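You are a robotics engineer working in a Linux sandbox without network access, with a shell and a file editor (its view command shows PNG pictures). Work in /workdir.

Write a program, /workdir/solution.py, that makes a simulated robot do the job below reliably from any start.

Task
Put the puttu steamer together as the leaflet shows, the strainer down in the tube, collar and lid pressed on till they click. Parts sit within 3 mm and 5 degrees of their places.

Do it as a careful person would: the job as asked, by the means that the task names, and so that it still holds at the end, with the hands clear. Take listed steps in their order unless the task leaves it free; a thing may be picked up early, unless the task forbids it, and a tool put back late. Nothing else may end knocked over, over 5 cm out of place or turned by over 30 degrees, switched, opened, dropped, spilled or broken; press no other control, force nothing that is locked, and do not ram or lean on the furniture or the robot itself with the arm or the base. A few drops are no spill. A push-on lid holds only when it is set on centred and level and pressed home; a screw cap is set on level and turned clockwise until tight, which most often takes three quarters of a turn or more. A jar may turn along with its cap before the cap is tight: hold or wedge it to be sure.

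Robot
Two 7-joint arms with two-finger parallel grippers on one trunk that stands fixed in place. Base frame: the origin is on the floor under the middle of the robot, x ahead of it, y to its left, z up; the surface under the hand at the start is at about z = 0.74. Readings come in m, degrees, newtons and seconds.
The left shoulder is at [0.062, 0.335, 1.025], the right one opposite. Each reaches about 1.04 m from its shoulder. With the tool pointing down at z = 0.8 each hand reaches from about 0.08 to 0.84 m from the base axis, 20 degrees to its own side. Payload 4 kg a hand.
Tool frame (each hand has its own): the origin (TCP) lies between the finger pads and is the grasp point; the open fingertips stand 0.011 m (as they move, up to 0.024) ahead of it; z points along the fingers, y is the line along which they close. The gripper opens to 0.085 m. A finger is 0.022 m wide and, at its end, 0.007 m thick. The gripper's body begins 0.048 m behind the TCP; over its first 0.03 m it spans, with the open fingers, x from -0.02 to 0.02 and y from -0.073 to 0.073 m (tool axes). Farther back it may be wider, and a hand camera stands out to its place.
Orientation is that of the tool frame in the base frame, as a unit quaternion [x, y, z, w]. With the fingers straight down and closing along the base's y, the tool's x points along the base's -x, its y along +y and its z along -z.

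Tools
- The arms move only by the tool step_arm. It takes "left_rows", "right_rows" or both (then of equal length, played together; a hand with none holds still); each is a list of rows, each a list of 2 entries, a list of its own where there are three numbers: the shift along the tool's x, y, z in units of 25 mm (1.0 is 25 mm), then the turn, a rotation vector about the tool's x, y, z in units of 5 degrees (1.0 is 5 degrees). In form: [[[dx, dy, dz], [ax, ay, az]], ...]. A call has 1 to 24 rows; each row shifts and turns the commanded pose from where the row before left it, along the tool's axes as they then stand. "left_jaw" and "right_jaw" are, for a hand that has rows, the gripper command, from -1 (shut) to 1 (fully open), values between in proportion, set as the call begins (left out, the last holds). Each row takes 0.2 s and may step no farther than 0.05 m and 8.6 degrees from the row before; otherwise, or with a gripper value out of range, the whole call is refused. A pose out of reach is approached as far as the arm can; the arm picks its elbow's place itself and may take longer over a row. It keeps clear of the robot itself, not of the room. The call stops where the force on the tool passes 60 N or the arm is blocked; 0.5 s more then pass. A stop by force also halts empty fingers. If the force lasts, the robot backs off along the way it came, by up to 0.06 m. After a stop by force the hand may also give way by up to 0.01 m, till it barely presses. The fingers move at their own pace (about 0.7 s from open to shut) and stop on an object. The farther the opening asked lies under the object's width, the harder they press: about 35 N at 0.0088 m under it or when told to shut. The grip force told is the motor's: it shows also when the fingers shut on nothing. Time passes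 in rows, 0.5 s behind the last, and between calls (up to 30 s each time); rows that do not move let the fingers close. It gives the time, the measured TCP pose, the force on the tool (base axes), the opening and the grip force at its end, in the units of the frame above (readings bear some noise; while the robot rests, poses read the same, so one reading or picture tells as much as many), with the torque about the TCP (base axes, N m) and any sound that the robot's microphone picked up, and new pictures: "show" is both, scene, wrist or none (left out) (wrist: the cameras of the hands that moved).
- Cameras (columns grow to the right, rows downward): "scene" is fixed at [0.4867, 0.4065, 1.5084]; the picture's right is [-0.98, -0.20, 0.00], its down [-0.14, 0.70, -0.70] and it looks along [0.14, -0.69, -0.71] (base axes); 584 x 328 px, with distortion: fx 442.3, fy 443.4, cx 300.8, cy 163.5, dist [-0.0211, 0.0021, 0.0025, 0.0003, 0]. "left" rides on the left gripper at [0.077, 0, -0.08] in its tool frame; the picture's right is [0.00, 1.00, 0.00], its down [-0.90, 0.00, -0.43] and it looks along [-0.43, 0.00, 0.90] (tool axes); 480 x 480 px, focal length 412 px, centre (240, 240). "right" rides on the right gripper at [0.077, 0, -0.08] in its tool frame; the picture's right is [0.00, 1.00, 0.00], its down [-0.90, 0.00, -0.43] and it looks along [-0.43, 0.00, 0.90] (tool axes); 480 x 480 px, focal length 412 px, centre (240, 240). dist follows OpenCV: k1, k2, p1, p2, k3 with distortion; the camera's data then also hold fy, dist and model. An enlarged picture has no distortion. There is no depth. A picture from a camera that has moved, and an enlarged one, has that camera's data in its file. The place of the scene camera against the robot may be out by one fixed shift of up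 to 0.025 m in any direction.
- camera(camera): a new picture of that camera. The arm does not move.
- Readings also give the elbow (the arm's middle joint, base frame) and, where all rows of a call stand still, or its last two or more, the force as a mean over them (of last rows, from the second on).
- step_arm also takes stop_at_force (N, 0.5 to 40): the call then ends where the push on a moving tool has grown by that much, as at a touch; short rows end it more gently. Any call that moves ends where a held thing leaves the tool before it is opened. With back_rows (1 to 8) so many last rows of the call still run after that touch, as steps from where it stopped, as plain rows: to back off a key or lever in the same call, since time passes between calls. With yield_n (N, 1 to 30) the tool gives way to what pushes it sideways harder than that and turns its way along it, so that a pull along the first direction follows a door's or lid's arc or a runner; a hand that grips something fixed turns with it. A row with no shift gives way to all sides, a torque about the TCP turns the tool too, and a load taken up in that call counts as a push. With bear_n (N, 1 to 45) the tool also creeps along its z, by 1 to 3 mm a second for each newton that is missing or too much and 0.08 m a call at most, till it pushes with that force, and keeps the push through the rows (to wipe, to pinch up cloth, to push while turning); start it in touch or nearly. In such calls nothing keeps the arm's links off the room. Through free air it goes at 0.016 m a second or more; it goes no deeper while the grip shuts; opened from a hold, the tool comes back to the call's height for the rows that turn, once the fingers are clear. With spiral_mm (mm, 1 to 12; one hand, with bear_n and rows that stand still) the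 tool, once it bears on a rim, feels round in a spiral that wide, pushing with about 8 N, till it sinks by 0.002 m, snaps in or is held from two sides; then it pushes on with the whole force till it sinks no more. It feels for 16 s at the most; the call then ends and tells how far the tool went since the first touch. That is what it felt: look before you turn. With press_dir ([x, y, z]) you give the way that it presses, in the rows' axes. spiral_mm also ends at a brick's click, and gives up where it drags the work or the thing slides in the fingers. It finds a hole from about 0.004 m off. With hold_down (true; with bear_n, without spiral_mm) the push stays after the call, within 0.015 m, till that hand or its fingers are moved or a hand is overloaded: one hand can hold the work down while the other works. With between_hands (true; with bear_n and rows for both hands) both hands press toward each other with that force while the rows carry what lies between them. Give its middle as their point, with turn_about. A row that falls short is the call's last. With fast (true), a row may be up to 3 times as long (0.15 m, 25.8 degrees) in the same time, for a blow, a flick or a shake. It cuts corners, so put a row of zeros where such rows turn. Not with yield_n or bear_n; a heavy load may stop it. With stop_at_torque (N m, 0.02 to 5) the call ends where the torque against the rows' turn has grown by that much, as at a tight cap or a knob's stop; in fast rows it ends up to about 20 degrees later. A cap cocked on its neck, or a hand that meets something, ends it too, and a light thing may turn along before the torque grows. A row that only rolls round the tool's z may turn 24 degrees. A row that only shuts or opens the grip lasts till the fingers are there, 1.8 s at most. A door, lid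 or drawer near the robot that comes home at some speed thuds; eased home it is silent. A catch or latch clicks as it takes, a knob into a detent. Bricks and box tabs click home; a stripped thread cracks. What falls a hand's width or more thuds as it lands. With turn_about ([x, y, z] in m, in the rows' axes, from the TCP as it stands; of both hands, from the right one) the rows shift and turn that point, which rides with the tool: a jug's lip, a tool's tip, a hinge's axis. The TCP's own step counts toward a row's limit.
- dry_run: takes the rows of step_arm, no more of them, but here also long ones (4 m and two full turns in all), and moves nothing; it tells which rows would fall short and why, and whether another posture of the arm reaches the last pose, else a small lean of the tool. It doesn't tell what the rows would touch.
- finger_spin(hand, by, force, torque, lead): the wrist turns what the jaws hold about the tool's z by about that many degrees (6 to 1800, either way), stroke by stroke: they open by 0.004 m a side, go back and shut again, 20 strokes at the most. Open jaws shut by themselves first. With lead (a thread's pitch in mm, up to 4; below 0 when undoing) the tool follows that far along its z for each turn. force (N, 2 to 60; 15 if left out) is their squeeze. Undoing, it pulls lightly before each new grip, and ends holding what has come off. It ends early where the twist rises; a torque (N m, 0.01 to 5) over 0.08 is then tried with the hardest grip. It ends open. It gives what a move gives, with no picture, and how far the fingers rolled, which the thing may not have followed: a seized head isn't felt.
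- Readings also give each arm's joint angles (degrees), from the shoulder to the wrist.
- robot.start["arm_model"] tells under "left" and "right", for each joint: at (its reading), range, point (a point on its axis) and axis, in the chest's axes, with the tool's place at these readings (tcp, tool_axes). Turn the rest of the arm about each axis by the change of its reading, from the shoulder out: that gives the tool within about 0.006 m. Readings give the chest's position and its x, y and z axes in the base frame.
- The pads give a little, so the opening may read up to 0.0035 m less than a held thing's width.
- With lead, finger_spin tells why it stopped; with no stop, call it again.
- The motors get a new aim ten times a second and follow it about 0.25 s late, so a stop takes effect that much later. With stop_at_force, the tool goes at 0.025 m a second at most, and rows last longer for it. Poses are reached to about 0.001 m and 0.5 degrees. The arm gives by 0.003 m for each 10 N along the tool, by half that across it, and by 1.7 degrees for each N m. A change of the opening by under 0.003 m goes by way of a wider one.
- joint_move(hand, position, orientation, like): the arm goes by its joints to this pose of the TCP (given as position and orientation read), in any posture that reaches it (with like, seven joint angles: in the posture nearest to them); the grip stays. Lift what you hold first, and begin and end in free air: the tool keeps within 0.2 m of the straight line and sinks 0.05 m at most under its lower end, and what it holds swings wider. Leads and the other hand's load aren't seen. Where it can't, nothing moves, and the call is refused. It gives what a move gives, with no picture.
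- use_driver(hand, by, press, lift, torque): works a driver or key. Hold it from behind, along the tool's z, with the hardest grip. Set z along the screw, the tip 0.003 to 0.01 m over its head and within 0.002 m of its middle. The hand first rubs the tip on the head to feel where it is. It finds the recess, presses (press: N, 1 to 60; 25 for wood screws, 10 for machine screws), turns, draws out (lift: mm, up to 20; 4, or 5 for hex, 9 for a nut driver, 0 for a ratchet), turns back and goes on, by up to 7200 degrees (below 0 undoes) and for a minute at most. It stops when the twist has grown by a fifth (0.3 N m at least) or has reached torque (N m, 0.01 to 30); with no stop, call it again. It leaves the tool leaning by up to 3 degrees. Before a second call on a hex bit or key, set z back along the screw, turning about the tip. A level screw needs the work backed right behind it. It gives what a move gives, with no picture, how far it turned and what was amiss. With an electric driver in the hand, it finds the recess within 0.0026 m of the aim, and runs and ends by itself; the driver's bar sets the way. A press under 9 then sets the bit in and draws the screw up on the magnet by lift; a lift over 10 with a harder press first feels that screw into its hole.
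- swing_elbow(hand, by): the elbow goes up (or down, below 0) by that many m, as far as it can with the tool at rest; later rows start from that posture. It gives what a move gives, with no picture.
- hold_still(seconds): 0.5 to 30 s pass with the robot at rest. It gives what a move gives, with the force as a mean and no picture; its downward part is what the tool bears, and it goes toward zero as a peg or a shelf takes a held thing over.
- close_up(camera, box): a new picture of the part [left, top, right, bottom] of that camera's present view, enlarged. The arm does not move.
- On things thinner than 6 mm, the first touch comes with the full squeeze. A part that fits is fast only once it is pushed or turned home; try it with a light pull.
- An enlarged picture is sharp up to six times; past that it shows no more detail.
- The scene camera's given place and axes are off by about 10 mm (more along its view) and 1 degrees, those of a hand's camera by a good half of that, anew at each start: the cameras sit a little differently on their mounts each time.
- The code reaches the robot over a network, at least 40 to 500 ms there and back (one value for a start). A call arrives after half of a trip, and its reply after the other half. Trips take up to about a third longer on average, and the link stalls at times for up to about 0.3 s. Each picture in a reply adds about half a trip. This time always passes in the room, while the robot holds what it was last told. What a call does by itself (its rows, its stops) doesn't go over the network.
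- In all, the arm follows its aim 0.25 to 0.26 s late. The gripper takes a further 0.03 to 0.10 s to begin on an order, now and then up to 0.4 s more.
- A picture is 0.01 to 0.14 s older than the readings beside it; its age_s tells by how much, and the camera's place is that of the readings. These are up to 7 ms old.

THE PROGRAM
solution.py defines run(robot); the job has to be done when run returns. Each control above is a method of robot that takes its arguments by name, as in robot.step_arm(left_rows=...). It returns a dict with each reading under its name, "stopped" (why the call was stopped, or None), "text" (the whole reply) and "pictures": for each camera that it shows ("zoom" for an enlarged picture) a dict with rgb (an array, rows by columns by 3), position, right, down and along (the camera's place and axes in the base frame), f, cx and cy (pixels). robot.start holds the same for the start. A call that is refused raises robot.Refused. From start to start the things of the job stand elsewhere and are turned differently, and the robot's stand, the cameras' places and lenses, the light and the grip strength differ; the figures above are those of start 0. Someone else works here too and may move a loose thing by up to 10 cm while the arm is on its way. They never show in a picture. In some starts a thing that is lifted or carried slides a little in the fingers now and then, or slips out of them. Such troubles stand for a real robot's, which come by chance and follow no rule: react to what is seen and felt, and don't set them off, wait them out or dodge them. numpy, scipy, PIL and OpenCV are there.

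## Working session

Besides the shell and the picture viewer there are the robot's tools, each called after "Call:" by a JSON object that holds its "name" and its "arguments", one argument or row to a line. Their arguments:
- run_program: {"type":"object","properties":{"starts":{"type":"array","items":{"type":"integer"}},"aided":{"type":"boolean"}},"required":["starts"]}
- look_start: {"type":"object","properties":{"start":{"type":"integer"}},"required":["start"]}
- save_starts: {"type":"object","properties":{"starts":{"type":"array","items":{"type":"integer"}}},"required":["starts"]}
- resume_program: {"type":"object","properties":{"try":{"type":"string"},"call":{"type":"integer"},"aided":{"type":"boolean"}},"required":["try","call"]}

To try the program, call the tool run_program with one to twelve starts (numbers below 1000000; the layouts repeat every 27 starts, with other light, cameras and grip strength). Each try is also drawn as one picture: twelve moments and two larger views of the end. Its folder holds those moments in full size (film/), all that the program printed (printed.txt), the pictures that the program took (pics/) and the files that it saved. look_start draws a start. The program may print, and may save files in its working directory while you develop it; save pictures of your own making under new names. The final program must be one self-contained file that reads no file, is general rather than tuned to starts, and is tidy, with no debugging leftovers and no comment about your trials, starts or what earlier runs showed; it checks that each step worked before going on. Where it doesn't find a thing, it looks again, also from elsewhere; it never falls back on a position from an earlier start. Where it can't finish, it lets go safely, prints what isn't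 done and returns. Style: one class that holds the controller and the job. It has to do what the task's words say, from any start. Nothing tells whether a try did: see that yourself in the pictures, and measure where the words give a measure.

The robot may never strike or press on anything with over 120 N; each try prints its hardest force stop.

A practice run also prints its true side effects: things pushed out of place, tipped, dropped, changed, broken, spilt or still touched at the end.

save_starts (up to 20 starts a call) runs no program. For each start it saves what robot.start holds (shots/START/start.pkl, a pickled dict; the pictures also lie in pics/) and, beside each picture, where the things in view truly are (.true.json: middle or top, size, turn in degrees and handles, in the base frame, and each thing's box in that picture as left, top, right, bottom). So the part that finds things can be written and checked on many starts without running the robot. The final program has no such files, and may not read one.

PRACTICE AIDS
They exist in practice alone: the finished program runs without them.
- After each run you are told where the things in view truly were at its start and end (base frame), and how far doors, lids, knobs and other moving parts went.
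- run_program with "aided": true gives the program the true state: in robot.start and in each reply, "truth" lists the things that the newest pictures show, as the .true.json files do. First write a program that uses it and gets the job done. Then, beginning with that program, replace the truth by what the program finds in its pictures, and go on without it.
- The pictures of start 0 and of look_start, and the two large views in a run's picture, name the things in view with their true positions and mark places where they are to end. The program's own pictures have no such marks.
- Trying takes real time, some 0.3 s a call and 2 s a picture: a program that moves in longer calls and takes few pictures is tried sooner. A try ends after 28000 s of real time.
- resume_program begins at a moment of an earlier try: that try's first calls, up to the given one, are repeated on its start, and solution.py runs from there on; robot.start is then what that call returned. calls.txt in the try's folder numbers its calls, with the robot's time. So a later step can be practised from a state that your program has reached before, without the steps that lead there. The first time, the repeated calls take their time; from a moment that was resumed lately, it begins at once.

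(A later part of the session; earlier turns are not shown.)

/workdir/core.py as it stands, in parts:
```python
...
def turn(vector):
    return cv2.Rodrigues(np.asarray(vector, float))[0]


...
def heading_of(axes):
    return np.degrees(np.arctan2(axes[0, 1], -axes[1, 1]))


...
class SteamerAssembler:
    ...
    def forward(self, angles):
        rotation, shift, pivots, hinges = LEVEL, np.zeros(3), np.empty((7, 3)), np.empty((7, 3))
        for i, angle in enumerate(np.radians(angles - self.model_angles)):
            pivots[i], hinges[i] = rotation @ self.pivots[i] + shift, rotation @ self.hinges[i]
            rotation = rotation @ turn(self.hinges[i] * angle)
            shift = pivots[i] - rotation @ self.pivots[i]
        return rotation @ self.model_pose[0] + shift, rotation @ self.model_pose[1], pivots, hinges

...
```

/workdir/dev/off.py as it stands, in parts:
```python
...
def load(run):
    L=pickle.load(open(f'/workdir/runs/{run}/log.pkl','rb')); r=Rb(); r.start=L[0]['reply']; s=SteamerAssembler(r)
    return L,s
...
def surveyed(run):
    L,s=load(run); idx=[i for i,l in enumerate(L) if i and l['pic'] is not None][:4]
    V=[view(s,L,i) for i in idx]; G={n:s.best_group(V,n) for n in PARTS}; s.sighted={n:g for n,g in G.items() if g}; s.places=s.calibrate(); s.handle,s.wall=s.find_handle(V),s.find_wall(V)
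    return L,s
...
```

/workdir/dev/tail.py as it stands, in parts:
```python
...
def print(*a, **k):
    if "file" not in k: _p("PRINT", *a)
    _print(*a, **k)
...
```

View /workdir/dev/v.png

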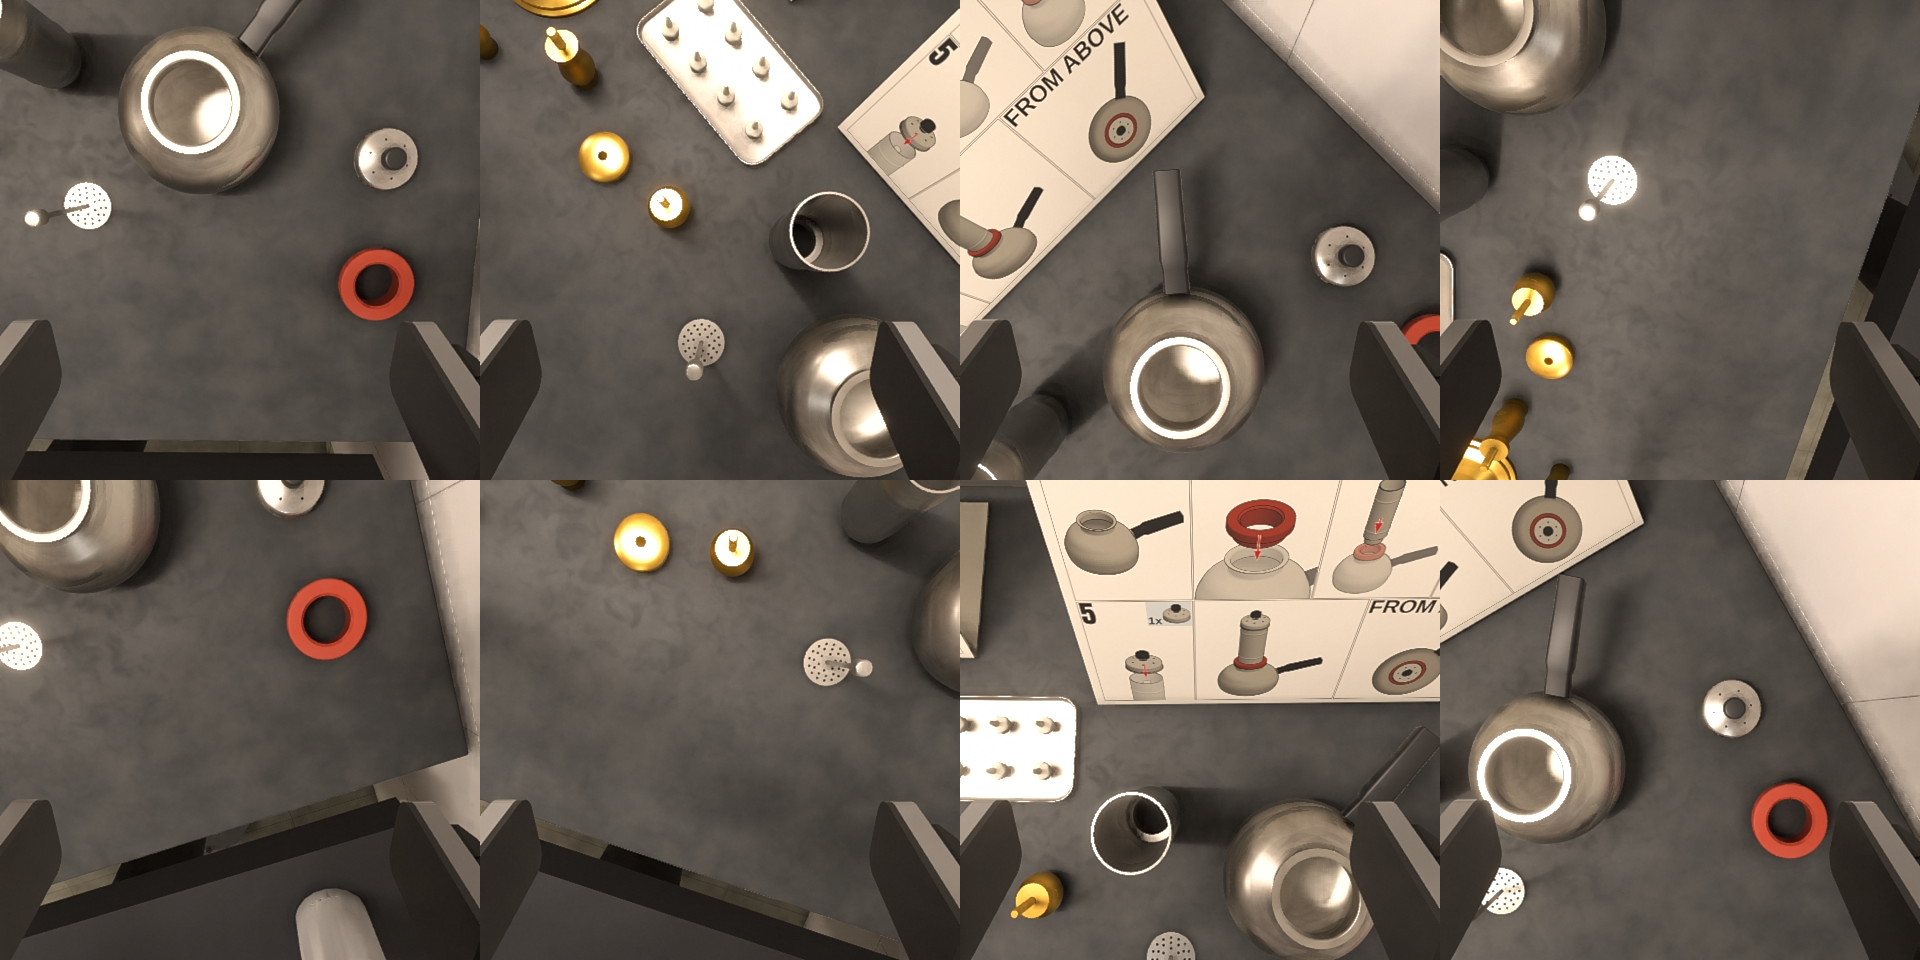

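```bash
cd /workdir/dev; cat > t16.py <<'EOF'
from t12 import *
import glob,os
L,s=surveyed('017_start41')
for i in (53,54,55):
    r=L[i]['reply']; q=np.array(r['right_joint angles']); p,a,piv,h=s.forward(q); print(i,q,r['right_elbow'],heading_of(a)); print(piv.round(3).tolist())
print(s.pivots.round(3)); print(s.hinges.round(2))
# how well does the rehearsal predict the real posture?
def follow(s,poses,angles):
    angles=np.array(angles,float)
    for position,axes in poses:
        for _ in range(10):
            p,a,pivots,hinges=s.forward(angles)
            error=np.r_[position-p,0.3*cv2.Rodrigues(axes@a.T)[0].ravel()]
            if error@error<1e-6: break
            J=np.r_[np.cross(hinges,p-pivots).T,0.3*hinges.T]
            angles=angles+np.degrees(J.T@np.linalg.solve(J@J.T+1e-4*np.eye(6),error))
    return angles
E=[]
for d in sorted(glob.glob('/workdir/runs/01[567]_*')):
    L,s=load(d.split('/')[-1])
    for i in range(5,len(L)):
        rows=L[i]['args'].get('right_rows'); r0,r1=L[i-1]['reply'],L[i]['reply']
        if not rows or len(rows)<8 or 'stop_at_force' in L[i]['args'] or r1['stopped']: continue
        p,a=np.array(r0['right_position']),Rotation.from_quat(r0['right_orientation']).as_matrix(); poses=[]
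        for sh,ro in rows:
            p=p+a@np.array(sh)*0.025; a=a@turn(np.radians(np.array(ro)*5)); poses.append((p,a))
        q=follow(s,poses,r0['right_joint angles']); qt=np.array(r1['right_joint angles'])
        dy=(s.forward(qt)[2][3]-s.forward(q)[2][3])*1000
        E.append((np.linalg.norm(dy),d[-11:],i,dy.round(),q.round(),qt.round()))
E.sort(key=lambda e:-e[0]); print(len(E),np.percentile([e[0] for e in E],[50,80,90,97]))
for e in E[:12]: print(*e[1:])
EOF
python3 t16.py
```

```text
53 [ 30.1  44.3  -5.7  72.8   8.3  51.4 -16.4] [0.3146, -0.1873, 1.3257] 21.92951590052656
[[0.06, -0.33, 0.896], [0.063, -0.335, 1.025], [0.193, -0.266, 1.175], [0.317, -0.187, 1.327], [0.463, -0.072, 1.233], [0.539, -0.016, 1.185], [0.572, -0.003, 1.021]]
54 [ 42.4  24.2  16.9 112.4   6.4  39.2 -66.8] [0.1921, -0.2194, 1.4077] -34.800065657357976
[[0.06, -0.33, 0.896], [0.064, -0.334, 1.025], [0.132, -0.28, 1.217], [0.192, -0.217, 1.408], [0.328, -0.161, 1.259], [0.398, -0.135, 1.184], [0.426, -0.156, 1.02]]
55 [-22.9  34.3 -28.7  98.3  20.1  40.6   0. ] [0.275, -0.4236, 1.3741] 14.015473415779605
[[0.06, -0.33, 0.896], [0.058, -0.335, 1.025], [0.165, -0.387, 1.199], [0.274, -0.427, 1.374], [0.434, -0.381, 1.249], [0.516, -0.36, 1.185], [0.549, -0.352, 1.021]]
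[[ 0.06 -0.33  0.9 ]
 [ 0.06 -0.33  1.02]
 [ 0.14 -0.27  1.21]
 [ 0.21 -0.2   1.39]
 [ 0.4  -0.28  1.37]
 [ 0.5  -0.33  1.36]
 [ 0.5  -0.33  1.19]]
[[ 0.    0.    1.  ]
 [-0.69  0.73  0.  ]
 [-0.34 -0.32 -0.88]
 [ 0.36  0.82 -0.44]
 [-0.89  0.45  0.11]
 [ 0.45  0.89  0.  ]
 [-0.    0.    1.  ]]
449 [2.49 4.38 5.69 8.25]
017_start41 25 [ 77.  20. 203.] [112. 103.  84. 125. -30.  26. -83.] [ 101.   75.   54.  125.   55.   36. -167.]
/015_start6 9 [-25. -64.  17.] [ 11.  35.  39. 107. -38.  42.  49.] [ -5.  31.  15. 107. -19.  35.  32.]
016_start53 25 [ 34. -53.  18.] [ 81.  26.  58. 102. -21.  55. -17.] [ 65.  21.  33. 102.  -7.  52. -31.]
015_start23 9 [-11. -33.  10.] [ 16.  32.  38. 112. -39.  40.  61.] [  8.  29.  26. 112. -30.  37.  53.]
017_start41 28 [ 20. -24.  -4.] [ 36.  36.  -1.  73.  11.  59. -41.] [ 28.  38. -14.  72.  21.  61. -48.]
017_start42 9 [ -1. -22.   4.] [ 26.  26.  49. 119. -32.  43.  43.] [ 19.  25.  40. 119. -27.  40.  38.]
015_start23 69 [-12.  15.  -5.] [158.  15. 126. 113.  17.  47. -49.] [153.  17. 125. 114.  12.  45. -44.]
016_start53 17 [ -0.  12. -12.] [ 66.  45.  76. 119. -42.  54. -59.] [ 67.  47.  78. 119. -44.  57. -57.]
/015_start9 9 [-0. 11. -7.] [  67.   34.   66.  126.  -30.   49. -102.] [  68.   35.   68.  126.  -32.   50. -100.]
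/015_start9 111 [-1.  9. -3.] [ 70.  17.  82.  92. -20.  71.  14.] [ 71.  18.  85.  92. -21.  72.  15.]
016_start46 9 [ 4.  8. -0.] [ 68.  -1.  66.  97.   4.  76. -23.] [ 63.   0.  64.  97.   2.  76. -20.]
017_start53 40 [ 3. -8.  1.] [ 39.  25.  30. 112. -61.  25.  34.] [ 37.  25.  26. 111. -57.  24.  31.]
```

```bash
cd /workdir; ls; ls dev; cat mk.sh mkx.sh; wc -l core.py; sed -n 1,330p core.py
```

```text
__pycache__
core.py
dev
mk.sh
mkx.sh
pics
runs
shots
solution.py
start0
base.py
core_014.py
exp1.py
exp2.py
exp3.py
exp4.py
handle.py
kin.py
meas.py
mont.py
motion.py
off.py
ov.txt
ov0.png
ov1.png
ov2.png
overview.py
seg.sh
show.py
side.py
slides.py
sum.py
t1.py
t10.py
t11.py
t12.py
t13.py
t14.py
t15.py
t16.py
t2.py
t3.py
t4.py
t5.py
t6.py
t7.py
t8.py
t9.py
tab.py
tail.py
v.png
vis.py
#!/bin/bash
cd /workdir; cat core.py dev/tail.py > solution.py; python3 -m py_compile solution.py
#!/bin/bash
cd /workdir; python3 - "$1" <<'EOT'
import sys
open('solution.py','w').write(open('core.py').read()+open('dev/tail.py').read().replace('#EXTRA#',open(sys.argv[1]).read()))
EOT
python3 -m py_compile solution.py
924 core.py
"""Puts a puttu steamer together: collar on the pot, tube in the collar, strainer in the tube, lid on top.

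The right arm works alone and is guided by its hand camera. All parts are round, so each is found by
fitting its circular edges. A pose is a pair (position, axes) in the base frame; a part's position is
the middle of its foot. Lengths are in metres.
"""
from itertools import product

import cv2
import numpy as np
from scipy.spatial.transform import Rotation

UP = np.array([0.0, 0.0, 1.0])
LEVEL = np.eye(3)
STILL = [[0, 0, 0], [0, 0, 0]]
FULL_OPENING = 0.085
CAMERA_PLACE = np.array([0.077, 0.0, -0.08])
CAMERA_AXES = Rotation.from_euler("ZX", [90, -25.55], degrees=True).as_matrix()
MIDDLE = np.array([0.50, -0.25, 1.10])
EASY_POSTURE = [45, 10, 45, 90, -6, 68, 0]
LOOKOUTS = [((0.50, -0.28, 1.10), 0, 15), ((0.56, -0.08, 1.10), 50, 28),
            ((0.64, -0.30, 1.08), -45, 28), ((0.45, -0.15, 1.08), -80, 5)]
MORE_LOOKOUTS = [((0.42, -0.33, 1.10), -20, 8), ((0.44, -0.02, 1.10), 20, 15),
                 ((0.68, -0.14, 1.10), 0, 32), ((0.55, -0.36, 1.10), -30, 25)]

# edges: (profile as (radius, height) points, +1 outline or -1 hole, +1 brighter or -1 darker inside, channel)
# body: the cylinders (radius, top) that hold the part; on, seat: what carries it and how high over the counter its foot then is
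# width, tips, opening: how wide it is where the pads take it, the fingertips' height there and their opening before
# span: the opening that puts both fingertips on its top; leans: how far the hand may lean while it sets the part in
PARTS = {
    "pot": dict(
        edges=[([(0.039, 0.110)], 1, 0, "grey"), ([(0.0323, 0.110)], 1, 0, "grey")],
        body=[(0.076, 0.060), (0.068, 0.075), (0.056, 0.090), (0.040, 0.110)], seat=0.0),
    "collar": dict(
        edges=[([(0.0389, 0.023), (0.0386, 0.012)], 1, 1, "red"), ([(0.023, 0.021), (0.0236, 0.0)], -1, -1, "red")],
        body=[(0.039, 0.024)], on="pot", seat=0.098, clicks=True,
        width=0.078, tips=0.013, opening=0.085, span=0.055, leans=55),
    "tube": dict(
        edges=[([(0.029, 0.155)], 1, 1, "grey"), ([(0.0272, 0.155)], 1, -1, "grey")],
        body=[(0.029, 0.155)], on="collar", seat=0.1045, clicks=False,
        width=0.058, tips=0.128, opening=0.080, span=0.049, leans=45),
    "strainer": dict(
        edges=[([(0.0252, 0.0026)], 1, 1, "grey"), ([(0.0068, 0.1196), (0.0068, 0.107)], 1, 0, "grey")],
        body=[(0.025, 0.004), (0.007, 0.122)], on="tube", seat=0.126, clicks=False,
        width=0.014, tips=0.108, opening=0.045, span=0.0, leans=20),
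    "lid": dict(
        edges=[([(0.0302, 0.015), (0.0318, 0.001)], 1, 0, "grey"), ([(0.0112, 0.036), (0.0112, 0.027)], 1, -1, "grey")],
        body=[(0.033, 0.020), (0.011, 0.039)], on="tube", seat=0.2455, clicks=True,
        width=0.022, tips=0.023, opening=0.050, span=0.0, leans=55),
}
STEPS = ["collar", "tube", "strainer", "lid"]
ATTEMPTS = 6


class Setback(Exception):
    """A step did not work and has to begin again."""


def turn(vector):
    return cv2.Rodrigues(np.asarray(vector, float))[0]


def turn_between(a, b):
    return Rotation.from_matrix(b @ a.T).as_rotvec()


def hand_axes(heading, lean):
    """The tool's axes with the camera on top and the fingers leaning from straight down toward the heading."""
    return Rotation.from_euler("ZYZ", [heading, 180 - lean, 180], degrees=True).as_matrix()


def heading_of(axes):
    return np.degrees(np.arctan2(axes[0, 1], -axes[1, 1]))


def tilt_of(axes):
    return np.degrees(np.arccos(np.clip(axes[2, 2], -1, 1)))


def height_of(name):
    return PARTS[name]["body"][-1][1]


def fingertip(opening):
    """How far the fingertips stand ahead of the TCP."""
    return np.sqrt(0.057 ** 2 - max(opening / 2 - 0.005, 0) ** 2) - 0.033


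def jaw_for(opening):
    return float(np.clip(2 * opening / FULL_OPENING - 1, -1, 1))


def hand_balls(opening):
    """Balls (x, y, z, radius) in the tool frame that together cover the hand and wrist."""
    balls = [(0, 0, -0.09, 0.044), (0, 0, -0.14, 0.047), (0, 0, -0.20, 0.048), (0, 0, -0.26, 0.048),
             (0.083, 0, -0.09, 0.022), (-0.045, 0, -0.095, 0.026)]
    for side in (-1, 1):
        balls += [(x, side * (opening / 2 + 0.004), fingertip(opening) - back, 0.0065)
                  for x in (-0.0055, 0.0055) for back in (0.0055, 0.018)]
        balls += [(0, side * (opening / 2 + 0.011), -0.025, 0.016), (0, side * (0.03 + opening / 4), -0.06, 0.023),
                  (0.06, side * 0.025, -0.145, 0.028)]
    return np.array(balls)


def part_balls(name, pose):
    """Points on the part's body, as balls of no size."""
    profile = [(radius, share * top) for radius, top in PARTS[name]["body"] for share in (0, 0.5, 1)]
    return np.pad(circles(profile, 10).reshape(-1, 3) @ pose[1].T + pose[0], ((0, 0), (0, 1)))


def touch_pose(point, axes, opening):
    """The hand's pose that has the fingertips on the vertical through the point, their lower edge at its height."""
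    return point + 0.011 * abs(axes[2, 0]) * UP - axes[:, 2] * fingertip(opening), axes


def grasp_pose(name, foot, axes):
    part = PARTS[name]
    position = touch_pose(foot + part["tips"] * UP, axes, part["width"])[0]
    return position + 0.008 * axes[:, 2] * (1, 1, 0), axes


def straight_path(start, goals, step):
    poses = [start]
    for position, axes in goals:
        p0, axes0 = poses[-1]
        spin = turn_between(axes0, axes)
        n = int(max(np.linalg.norm(position - p0) / step, np.degrees(np.linalg.norm(spin)) / 8)) + 1
        poses += [(p0 + (position - p0) * k / n, turn(spin * k / n) @ axes0) for k in range(1, n + 1)]
    return poses


def rows_along(poses):
    return [[(a0.T @ (p1 - p0) / 0.025).tolist(), (np.degrees(a0.T @ turn_between(a0, a1)) / 5).tolist()]
            for (p0, a0), (p1, a1) in zip(poses, poses[1:])]


def project(view, points):
    x = (points - view["place"]) @ view["axes"]
    return view["centre"] + view["f"] * x[..., :2] / np.maximum(x[..., 2:], 1e-3)


def sample(image, pixels):
    at = pixels.reshape(len(pixels), -1, 2).astype(np.float32)
    values = cv2.remap(image, at, None, cv2.INTER_LINEAR, borderMode=cv2.BORDER_REPLICATE)
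    return values.reshape(pixels.shape[:-1] + image.shape[2:])


def slope_across(image, pixels, direction):
    return (sample(image, pixels - 0.75 * direction) - sample(image, pixels + 0.75 * direction)) / 1.5


def edge_merit(image, pixels, normals, polarity):
    """Near 1 where an edge with that normal lies within a pixel, near 0 or below elsewhere."""
    normals = normals[..., None, :]
    line = pixels[..., None, :] + np.array([[-0.8], [0], [0.8]]) * normals
    across, along = slope_across(image, line, normals), slope_across(image, line, normals[..., ::-1] * (1, -1))
    if polarity:
        across = (across * polarity).clip(0)
    return ((across ** 2 - 2 * along ** 2) / (across ** 2 + along ** 2 + 4)).max(-1)


def blank_out(view, points):
    """Marks the picture as hidden behind the convex thing with these corners."""
    hull = cv2.convexHull(project(view, points).clip(-5000, 5000).round().astype(np.int32))
    view["free"] = cv2.fillConvexPoly(view["free"].copy(), hull, 0)


def circles(profile, count):
    angle = np.linspace(0, 2 * np.pi, count, endpoint=False)
    return np.array([np.column_stack([r * np.cos(angle), r * np.sin(angle), np.full(count, z)]) for r, z in profile])


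def outline(view, edge, pose):
    """The points of an edge in the part's frame, their pixels and their outward normals in the picture."""
    profile, side = edge[:2]
    local = circles(profile, int(np.clip(profile[0][0] * 3000, 32, 96)))
    pixels = project(view, local @ pose[1].T + pose[0])
    normals = (np.roll(pixels[0], -1, 0) - np.roll(pixels[0], 1, 0))[:, ::-1] * (1, -1)
    normals /= np.linalg.norm(normals, axis=1, keepdims=True).clip(1e-9)
    normals *= np.sign(((pixels[0] - pixels[0].mean(0)) * normals).sum())
    outermost = np.argmax(side * (pixels * normals).sum(2), 0), np.arange(len(normals))
    return local[outermost], pixels[outermost], normals


def trace(view, name, pose, reach):
    """Looks for the part's edges within reach pixels of where the pose puts them."""
    found = []
    for edge in PARTS[name]["edges"]:
        local, pixels, normals = outline(view, edge, pose)
        shifts = np.arange(-reach - 0.5, reach + 0.51, 0.5)
        slope = slope_across(view[edge[3]], pixels[:, None] + shifts[:, None] * normals[:, None], normals[:, None])
        slope = slope * edge[2] if edge[2] else abs(slope)
        left, mid, right = slope[:, :-2], slope[:, 1:-1], slope[:, 2:]
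        merit = np.sqrt(mid.clip(0)) * (1 - 0.6 * (shifts[1:-1] / (reach + 0.5)) ** 2)
        merit *= (mid >= left) & (mid > right) & (mid > 1.5)
        best = np.arange(len(pixels)), merit.argmax(1)
        shift = shifts[1:-1][best[1]] + 0.25 * (left - right)[best] / np.minimum((left - 2 * mid + right)[best], -1e-6)
        good = (merit[best] > 0) & (sample(view["free"], pixels) > 0)
        found.append((local[good], (pixels + shift[:, None] * normals)[good], normals[good]))
    return [np.concatenate(column) for column in zip(*found)]


def misfit(view, traced, pose):
    """The traced edges' distances from the model in pixels, their change per shift of a point, and the points."""
    local, pixels, normals = traced
    points = local @ pose[1].T + pose[0]
    x = (points - view["place"]) @ view["axes"]
    change = np.column_stack([normals, -(normals * x[:, :2]).sum(1) / x[:, 2]]) * view["f"] / x[:, 2:]
    return ((pixels - project(view, points)) * normals).sum(1), change @ view["axes"].T, points


def fit(view, name, pose, off=0.004, rise=0.001, tilt=1e-4):
    """Fits the part to the picture; off, rise and tilt are how far its place, height and axis may be wrong."""
    prior = 1 / np.array([0.02, 0.02, rise, tilt, tilt, 1e-4]) ** 2
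    pivot = PARTS[name]["edges"][0][0][0][1] * UP
    widest = max(off * view["f"] / np.linalg.norm(pose[0] + pivot - view["place"]), 5)
    moved = np.zeros(6)
    for reach in np.round(2 * np.maximum(widest * 0.65 ** np.arange(np.log(widest) / 0.43 + 1), 1.5)) / 2:
        traced = trace(view, name, pose, reach)
        for _ in range(3):
            distance, change, points = misfit(view, traced, pose)
            centre = pose[0] + pose[1] @ pivot
            jacobian = np.c_[change, np.cross(points - centre, change)]
            weighted = jacobian.T / (1 + (distance / (0.35 * reach)) ** 2) ** 2
            step = np.linalg.solve(weighted @ jacobian + np.diag(prior), weighted @ distance - prior * moved)
            moved += step
            axes = turn(step[3:]) @ pose[1]
            pose = (centre + step[:3] - axes @ pivot, axes)
    merits, shown = [], []
    for edge in PARTS[name]["edges"]:
        _, pixels, normals = outline(view, edge, pose)
        seen = sample(view["free"], pixels) > 0
        merits.append(edge_merit(view[edge[3]], pixels, normals, edge[2])[seen].mean() if seen.sum() > 5 else 0.0)
        shown.append(seen.mean())
    return dict(name=name, view=view, pose=pose, traced=traced, merits=np.array(merits), shown=np.array(shown))


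def ring_places(view, name, level, near, within, count):
    """The likeliest places of the upright part whose foot is at the given level, from its widest edges."""
    edges = PARTS[name]["edges"]
    radius, height = np.mean(edges[0][0], 0)
    radii = [radius] + [e[0][0][0] for e in edges[1:] if abs(e[0][0][1] - height) < 0.005]
    cell = max((view["place"][2] - level - height) / view["f"], 0.0005)
    span = int((within + radius) / cell) + 6
    to_world = np.array([[cell, 0, near[0] - span * cell], [0, cell, near[1] - span * cell], [0, 0, level + height]])
    lens = np.array([[view["f"], 0, view["centre"][0]], [0, view["f"], view["centre"][1]], [0, 0, 1]])
    warp = lens @ view["axes"].T @ (to_world - np.outer(view["place"], UP))
    flat, free = (cv2.warpPerspective(image, warp, (2 * span + 1,) * 2, flags=cv2.INTER_LINEAR | cv2.WARP_INVERSE_MAP)
                  for image in (view[edges[0][3]], view["free"]))
    flat, free = cv2.GaussianBlur(flat, (0, 0), 0.6), cv2.erode(free, None).astype(np.float32)
    gx, gy = cv2.Sobel(flat, -1, 1, 0) / 8, cv2.Sobel(flat, -1, 0, 1) / 8
    weight = free / (gx ** 2 + gy ** 2 + 4)
    k = np.arange(-int(radius / cell) - 4, int(radius / cell) + 5)
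    offset = k + 1j * k[:, None]
    ring = sum(np.exp(-0.5 * (abs(offset) - r / cell) ** 2) for r in radii)
    doubled = ring * np.exp(2j * np.angle(offset))
    cosine, sine, cover = (cv2.filter2D(field, -1, kernel.astype(np.float32), borderType=cv2.BORDER_CONSTANT) for field, kernel in
                           [((gx ** 2 - gy ** 2) * weight, doubled.real), (2 * gx * gy * weight, doubled.imag), (free, ring)])
    score = (cosine + sine) / np.maximum(cover, 0.6 * ring.sum())
    score *= cv2.circle(np.zeros_like(score), (span, span), int(within / cell), 1, -1)
    places = []
    for _ in range(count):
        _, best, _, spot = cv2.minMaxLoc(score)
        if best > 0.25:
            places.append(to_world @ (*spot, 1) - height * UP)
        cv2.circle(score, spot, int(0.006 / cell), 0, -1)
    return places


def is_steel(found):
    view, (foot, axes) = found["view"], found["pose"]
    radius, height = PARTS[found["name"]]["edges"][0][0][0]
    pixels = project(view, circles([(0.9 * radius, height)], 48)[0] @ axes.T + foot)
    red, _, blue = sample(view["rgb"], pixels).T
    return np.median((red - blue) / (red + 10)) < 0.3


def sightings(view, name, level, near, within, count=4):
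    """The fits of the upright part that the picture bears out, the best first."""
    places = ring_places(view, name, level, near, within, count) + [np.r_[near[:2], level]]
    fits = [fit(view, name, (place, LEVEL), off=0.003) for place in places]
    fits = [f for f in fits if f["merits"][0] > 0.55 and f["merits"][1] > 0.4 and f["shown"].min() > 0.45
            and (name == "collar" or is_steel(f))]
    return sorted(fits, key=lambda f: -f["merits"].sum())


class SteamerAssembler:
    def __init__(self, robot):
        self.robot = robot
        self.now = robot.start
        model = robot.start["arm_model"]["right"]
        chest, chest_axes = np.array(robot.start["chest position"]), np.array(robot.start["chest axes"])
        self.model_angles, self.limits = np.array(model["at"]), np.array(model["range"])
        self.pivots, self.hinges = np.array(model["point"]) @ chest_axes + chest, np.array(model["axis"]) @ chest_axes
        self.model_pose = (np.array(model["tcp"]) @ chest_axes + chest,
                           Rotation.from_matrix((np.array(model["tool_axes"]) @ chest_axes).T).as_matrix())
        self.mount_error = np.zeros(6)
        self.sag = np.zeros(3)
        self.counter = 0.74
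        self.wall = self.pivots[1, 1] - 0.165
        self.handle = None
        self.view = None
        self.places = {}
        self.sighted = {}
        self.free_spot = None
        self.held = None
        self.in_hand = None
        self.clicks = 0
        self.done = []

    # ---- moving ----

    def call(self, control, **arguments):
        """Works a control and takes in its readings, sounds and picture; returns why it was stopped, if it was."""
        try:
            self.now = getattr(self.robot, control)(**arguments)
        except self.robot.Refused as refusal:
            raise Setback(f"{control} was refused: {refusal}") from refusal
        heard = self.now.get("heard", "")
        self.clicks += heard.count("snap") - heard.count("pop")
        self.view = None
        if "right" in self.now["pictures"]:
            self.view = self.make_view(self.now["pictures"]["right"])
            self.sag = self.view["hand"][0] - self.now["right_position"]
        if self.held and self.now["right_width"] < PARTS[self.held]["width"] - 0.006:
            self.places[self.held] = np.r_[self.held_pose()[0][:2], self.counter]
            lost, self.held = self.held, None
            raise Setback(f"the {lost} slipped out of the fingers")
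        return self.now["stopped"]
```

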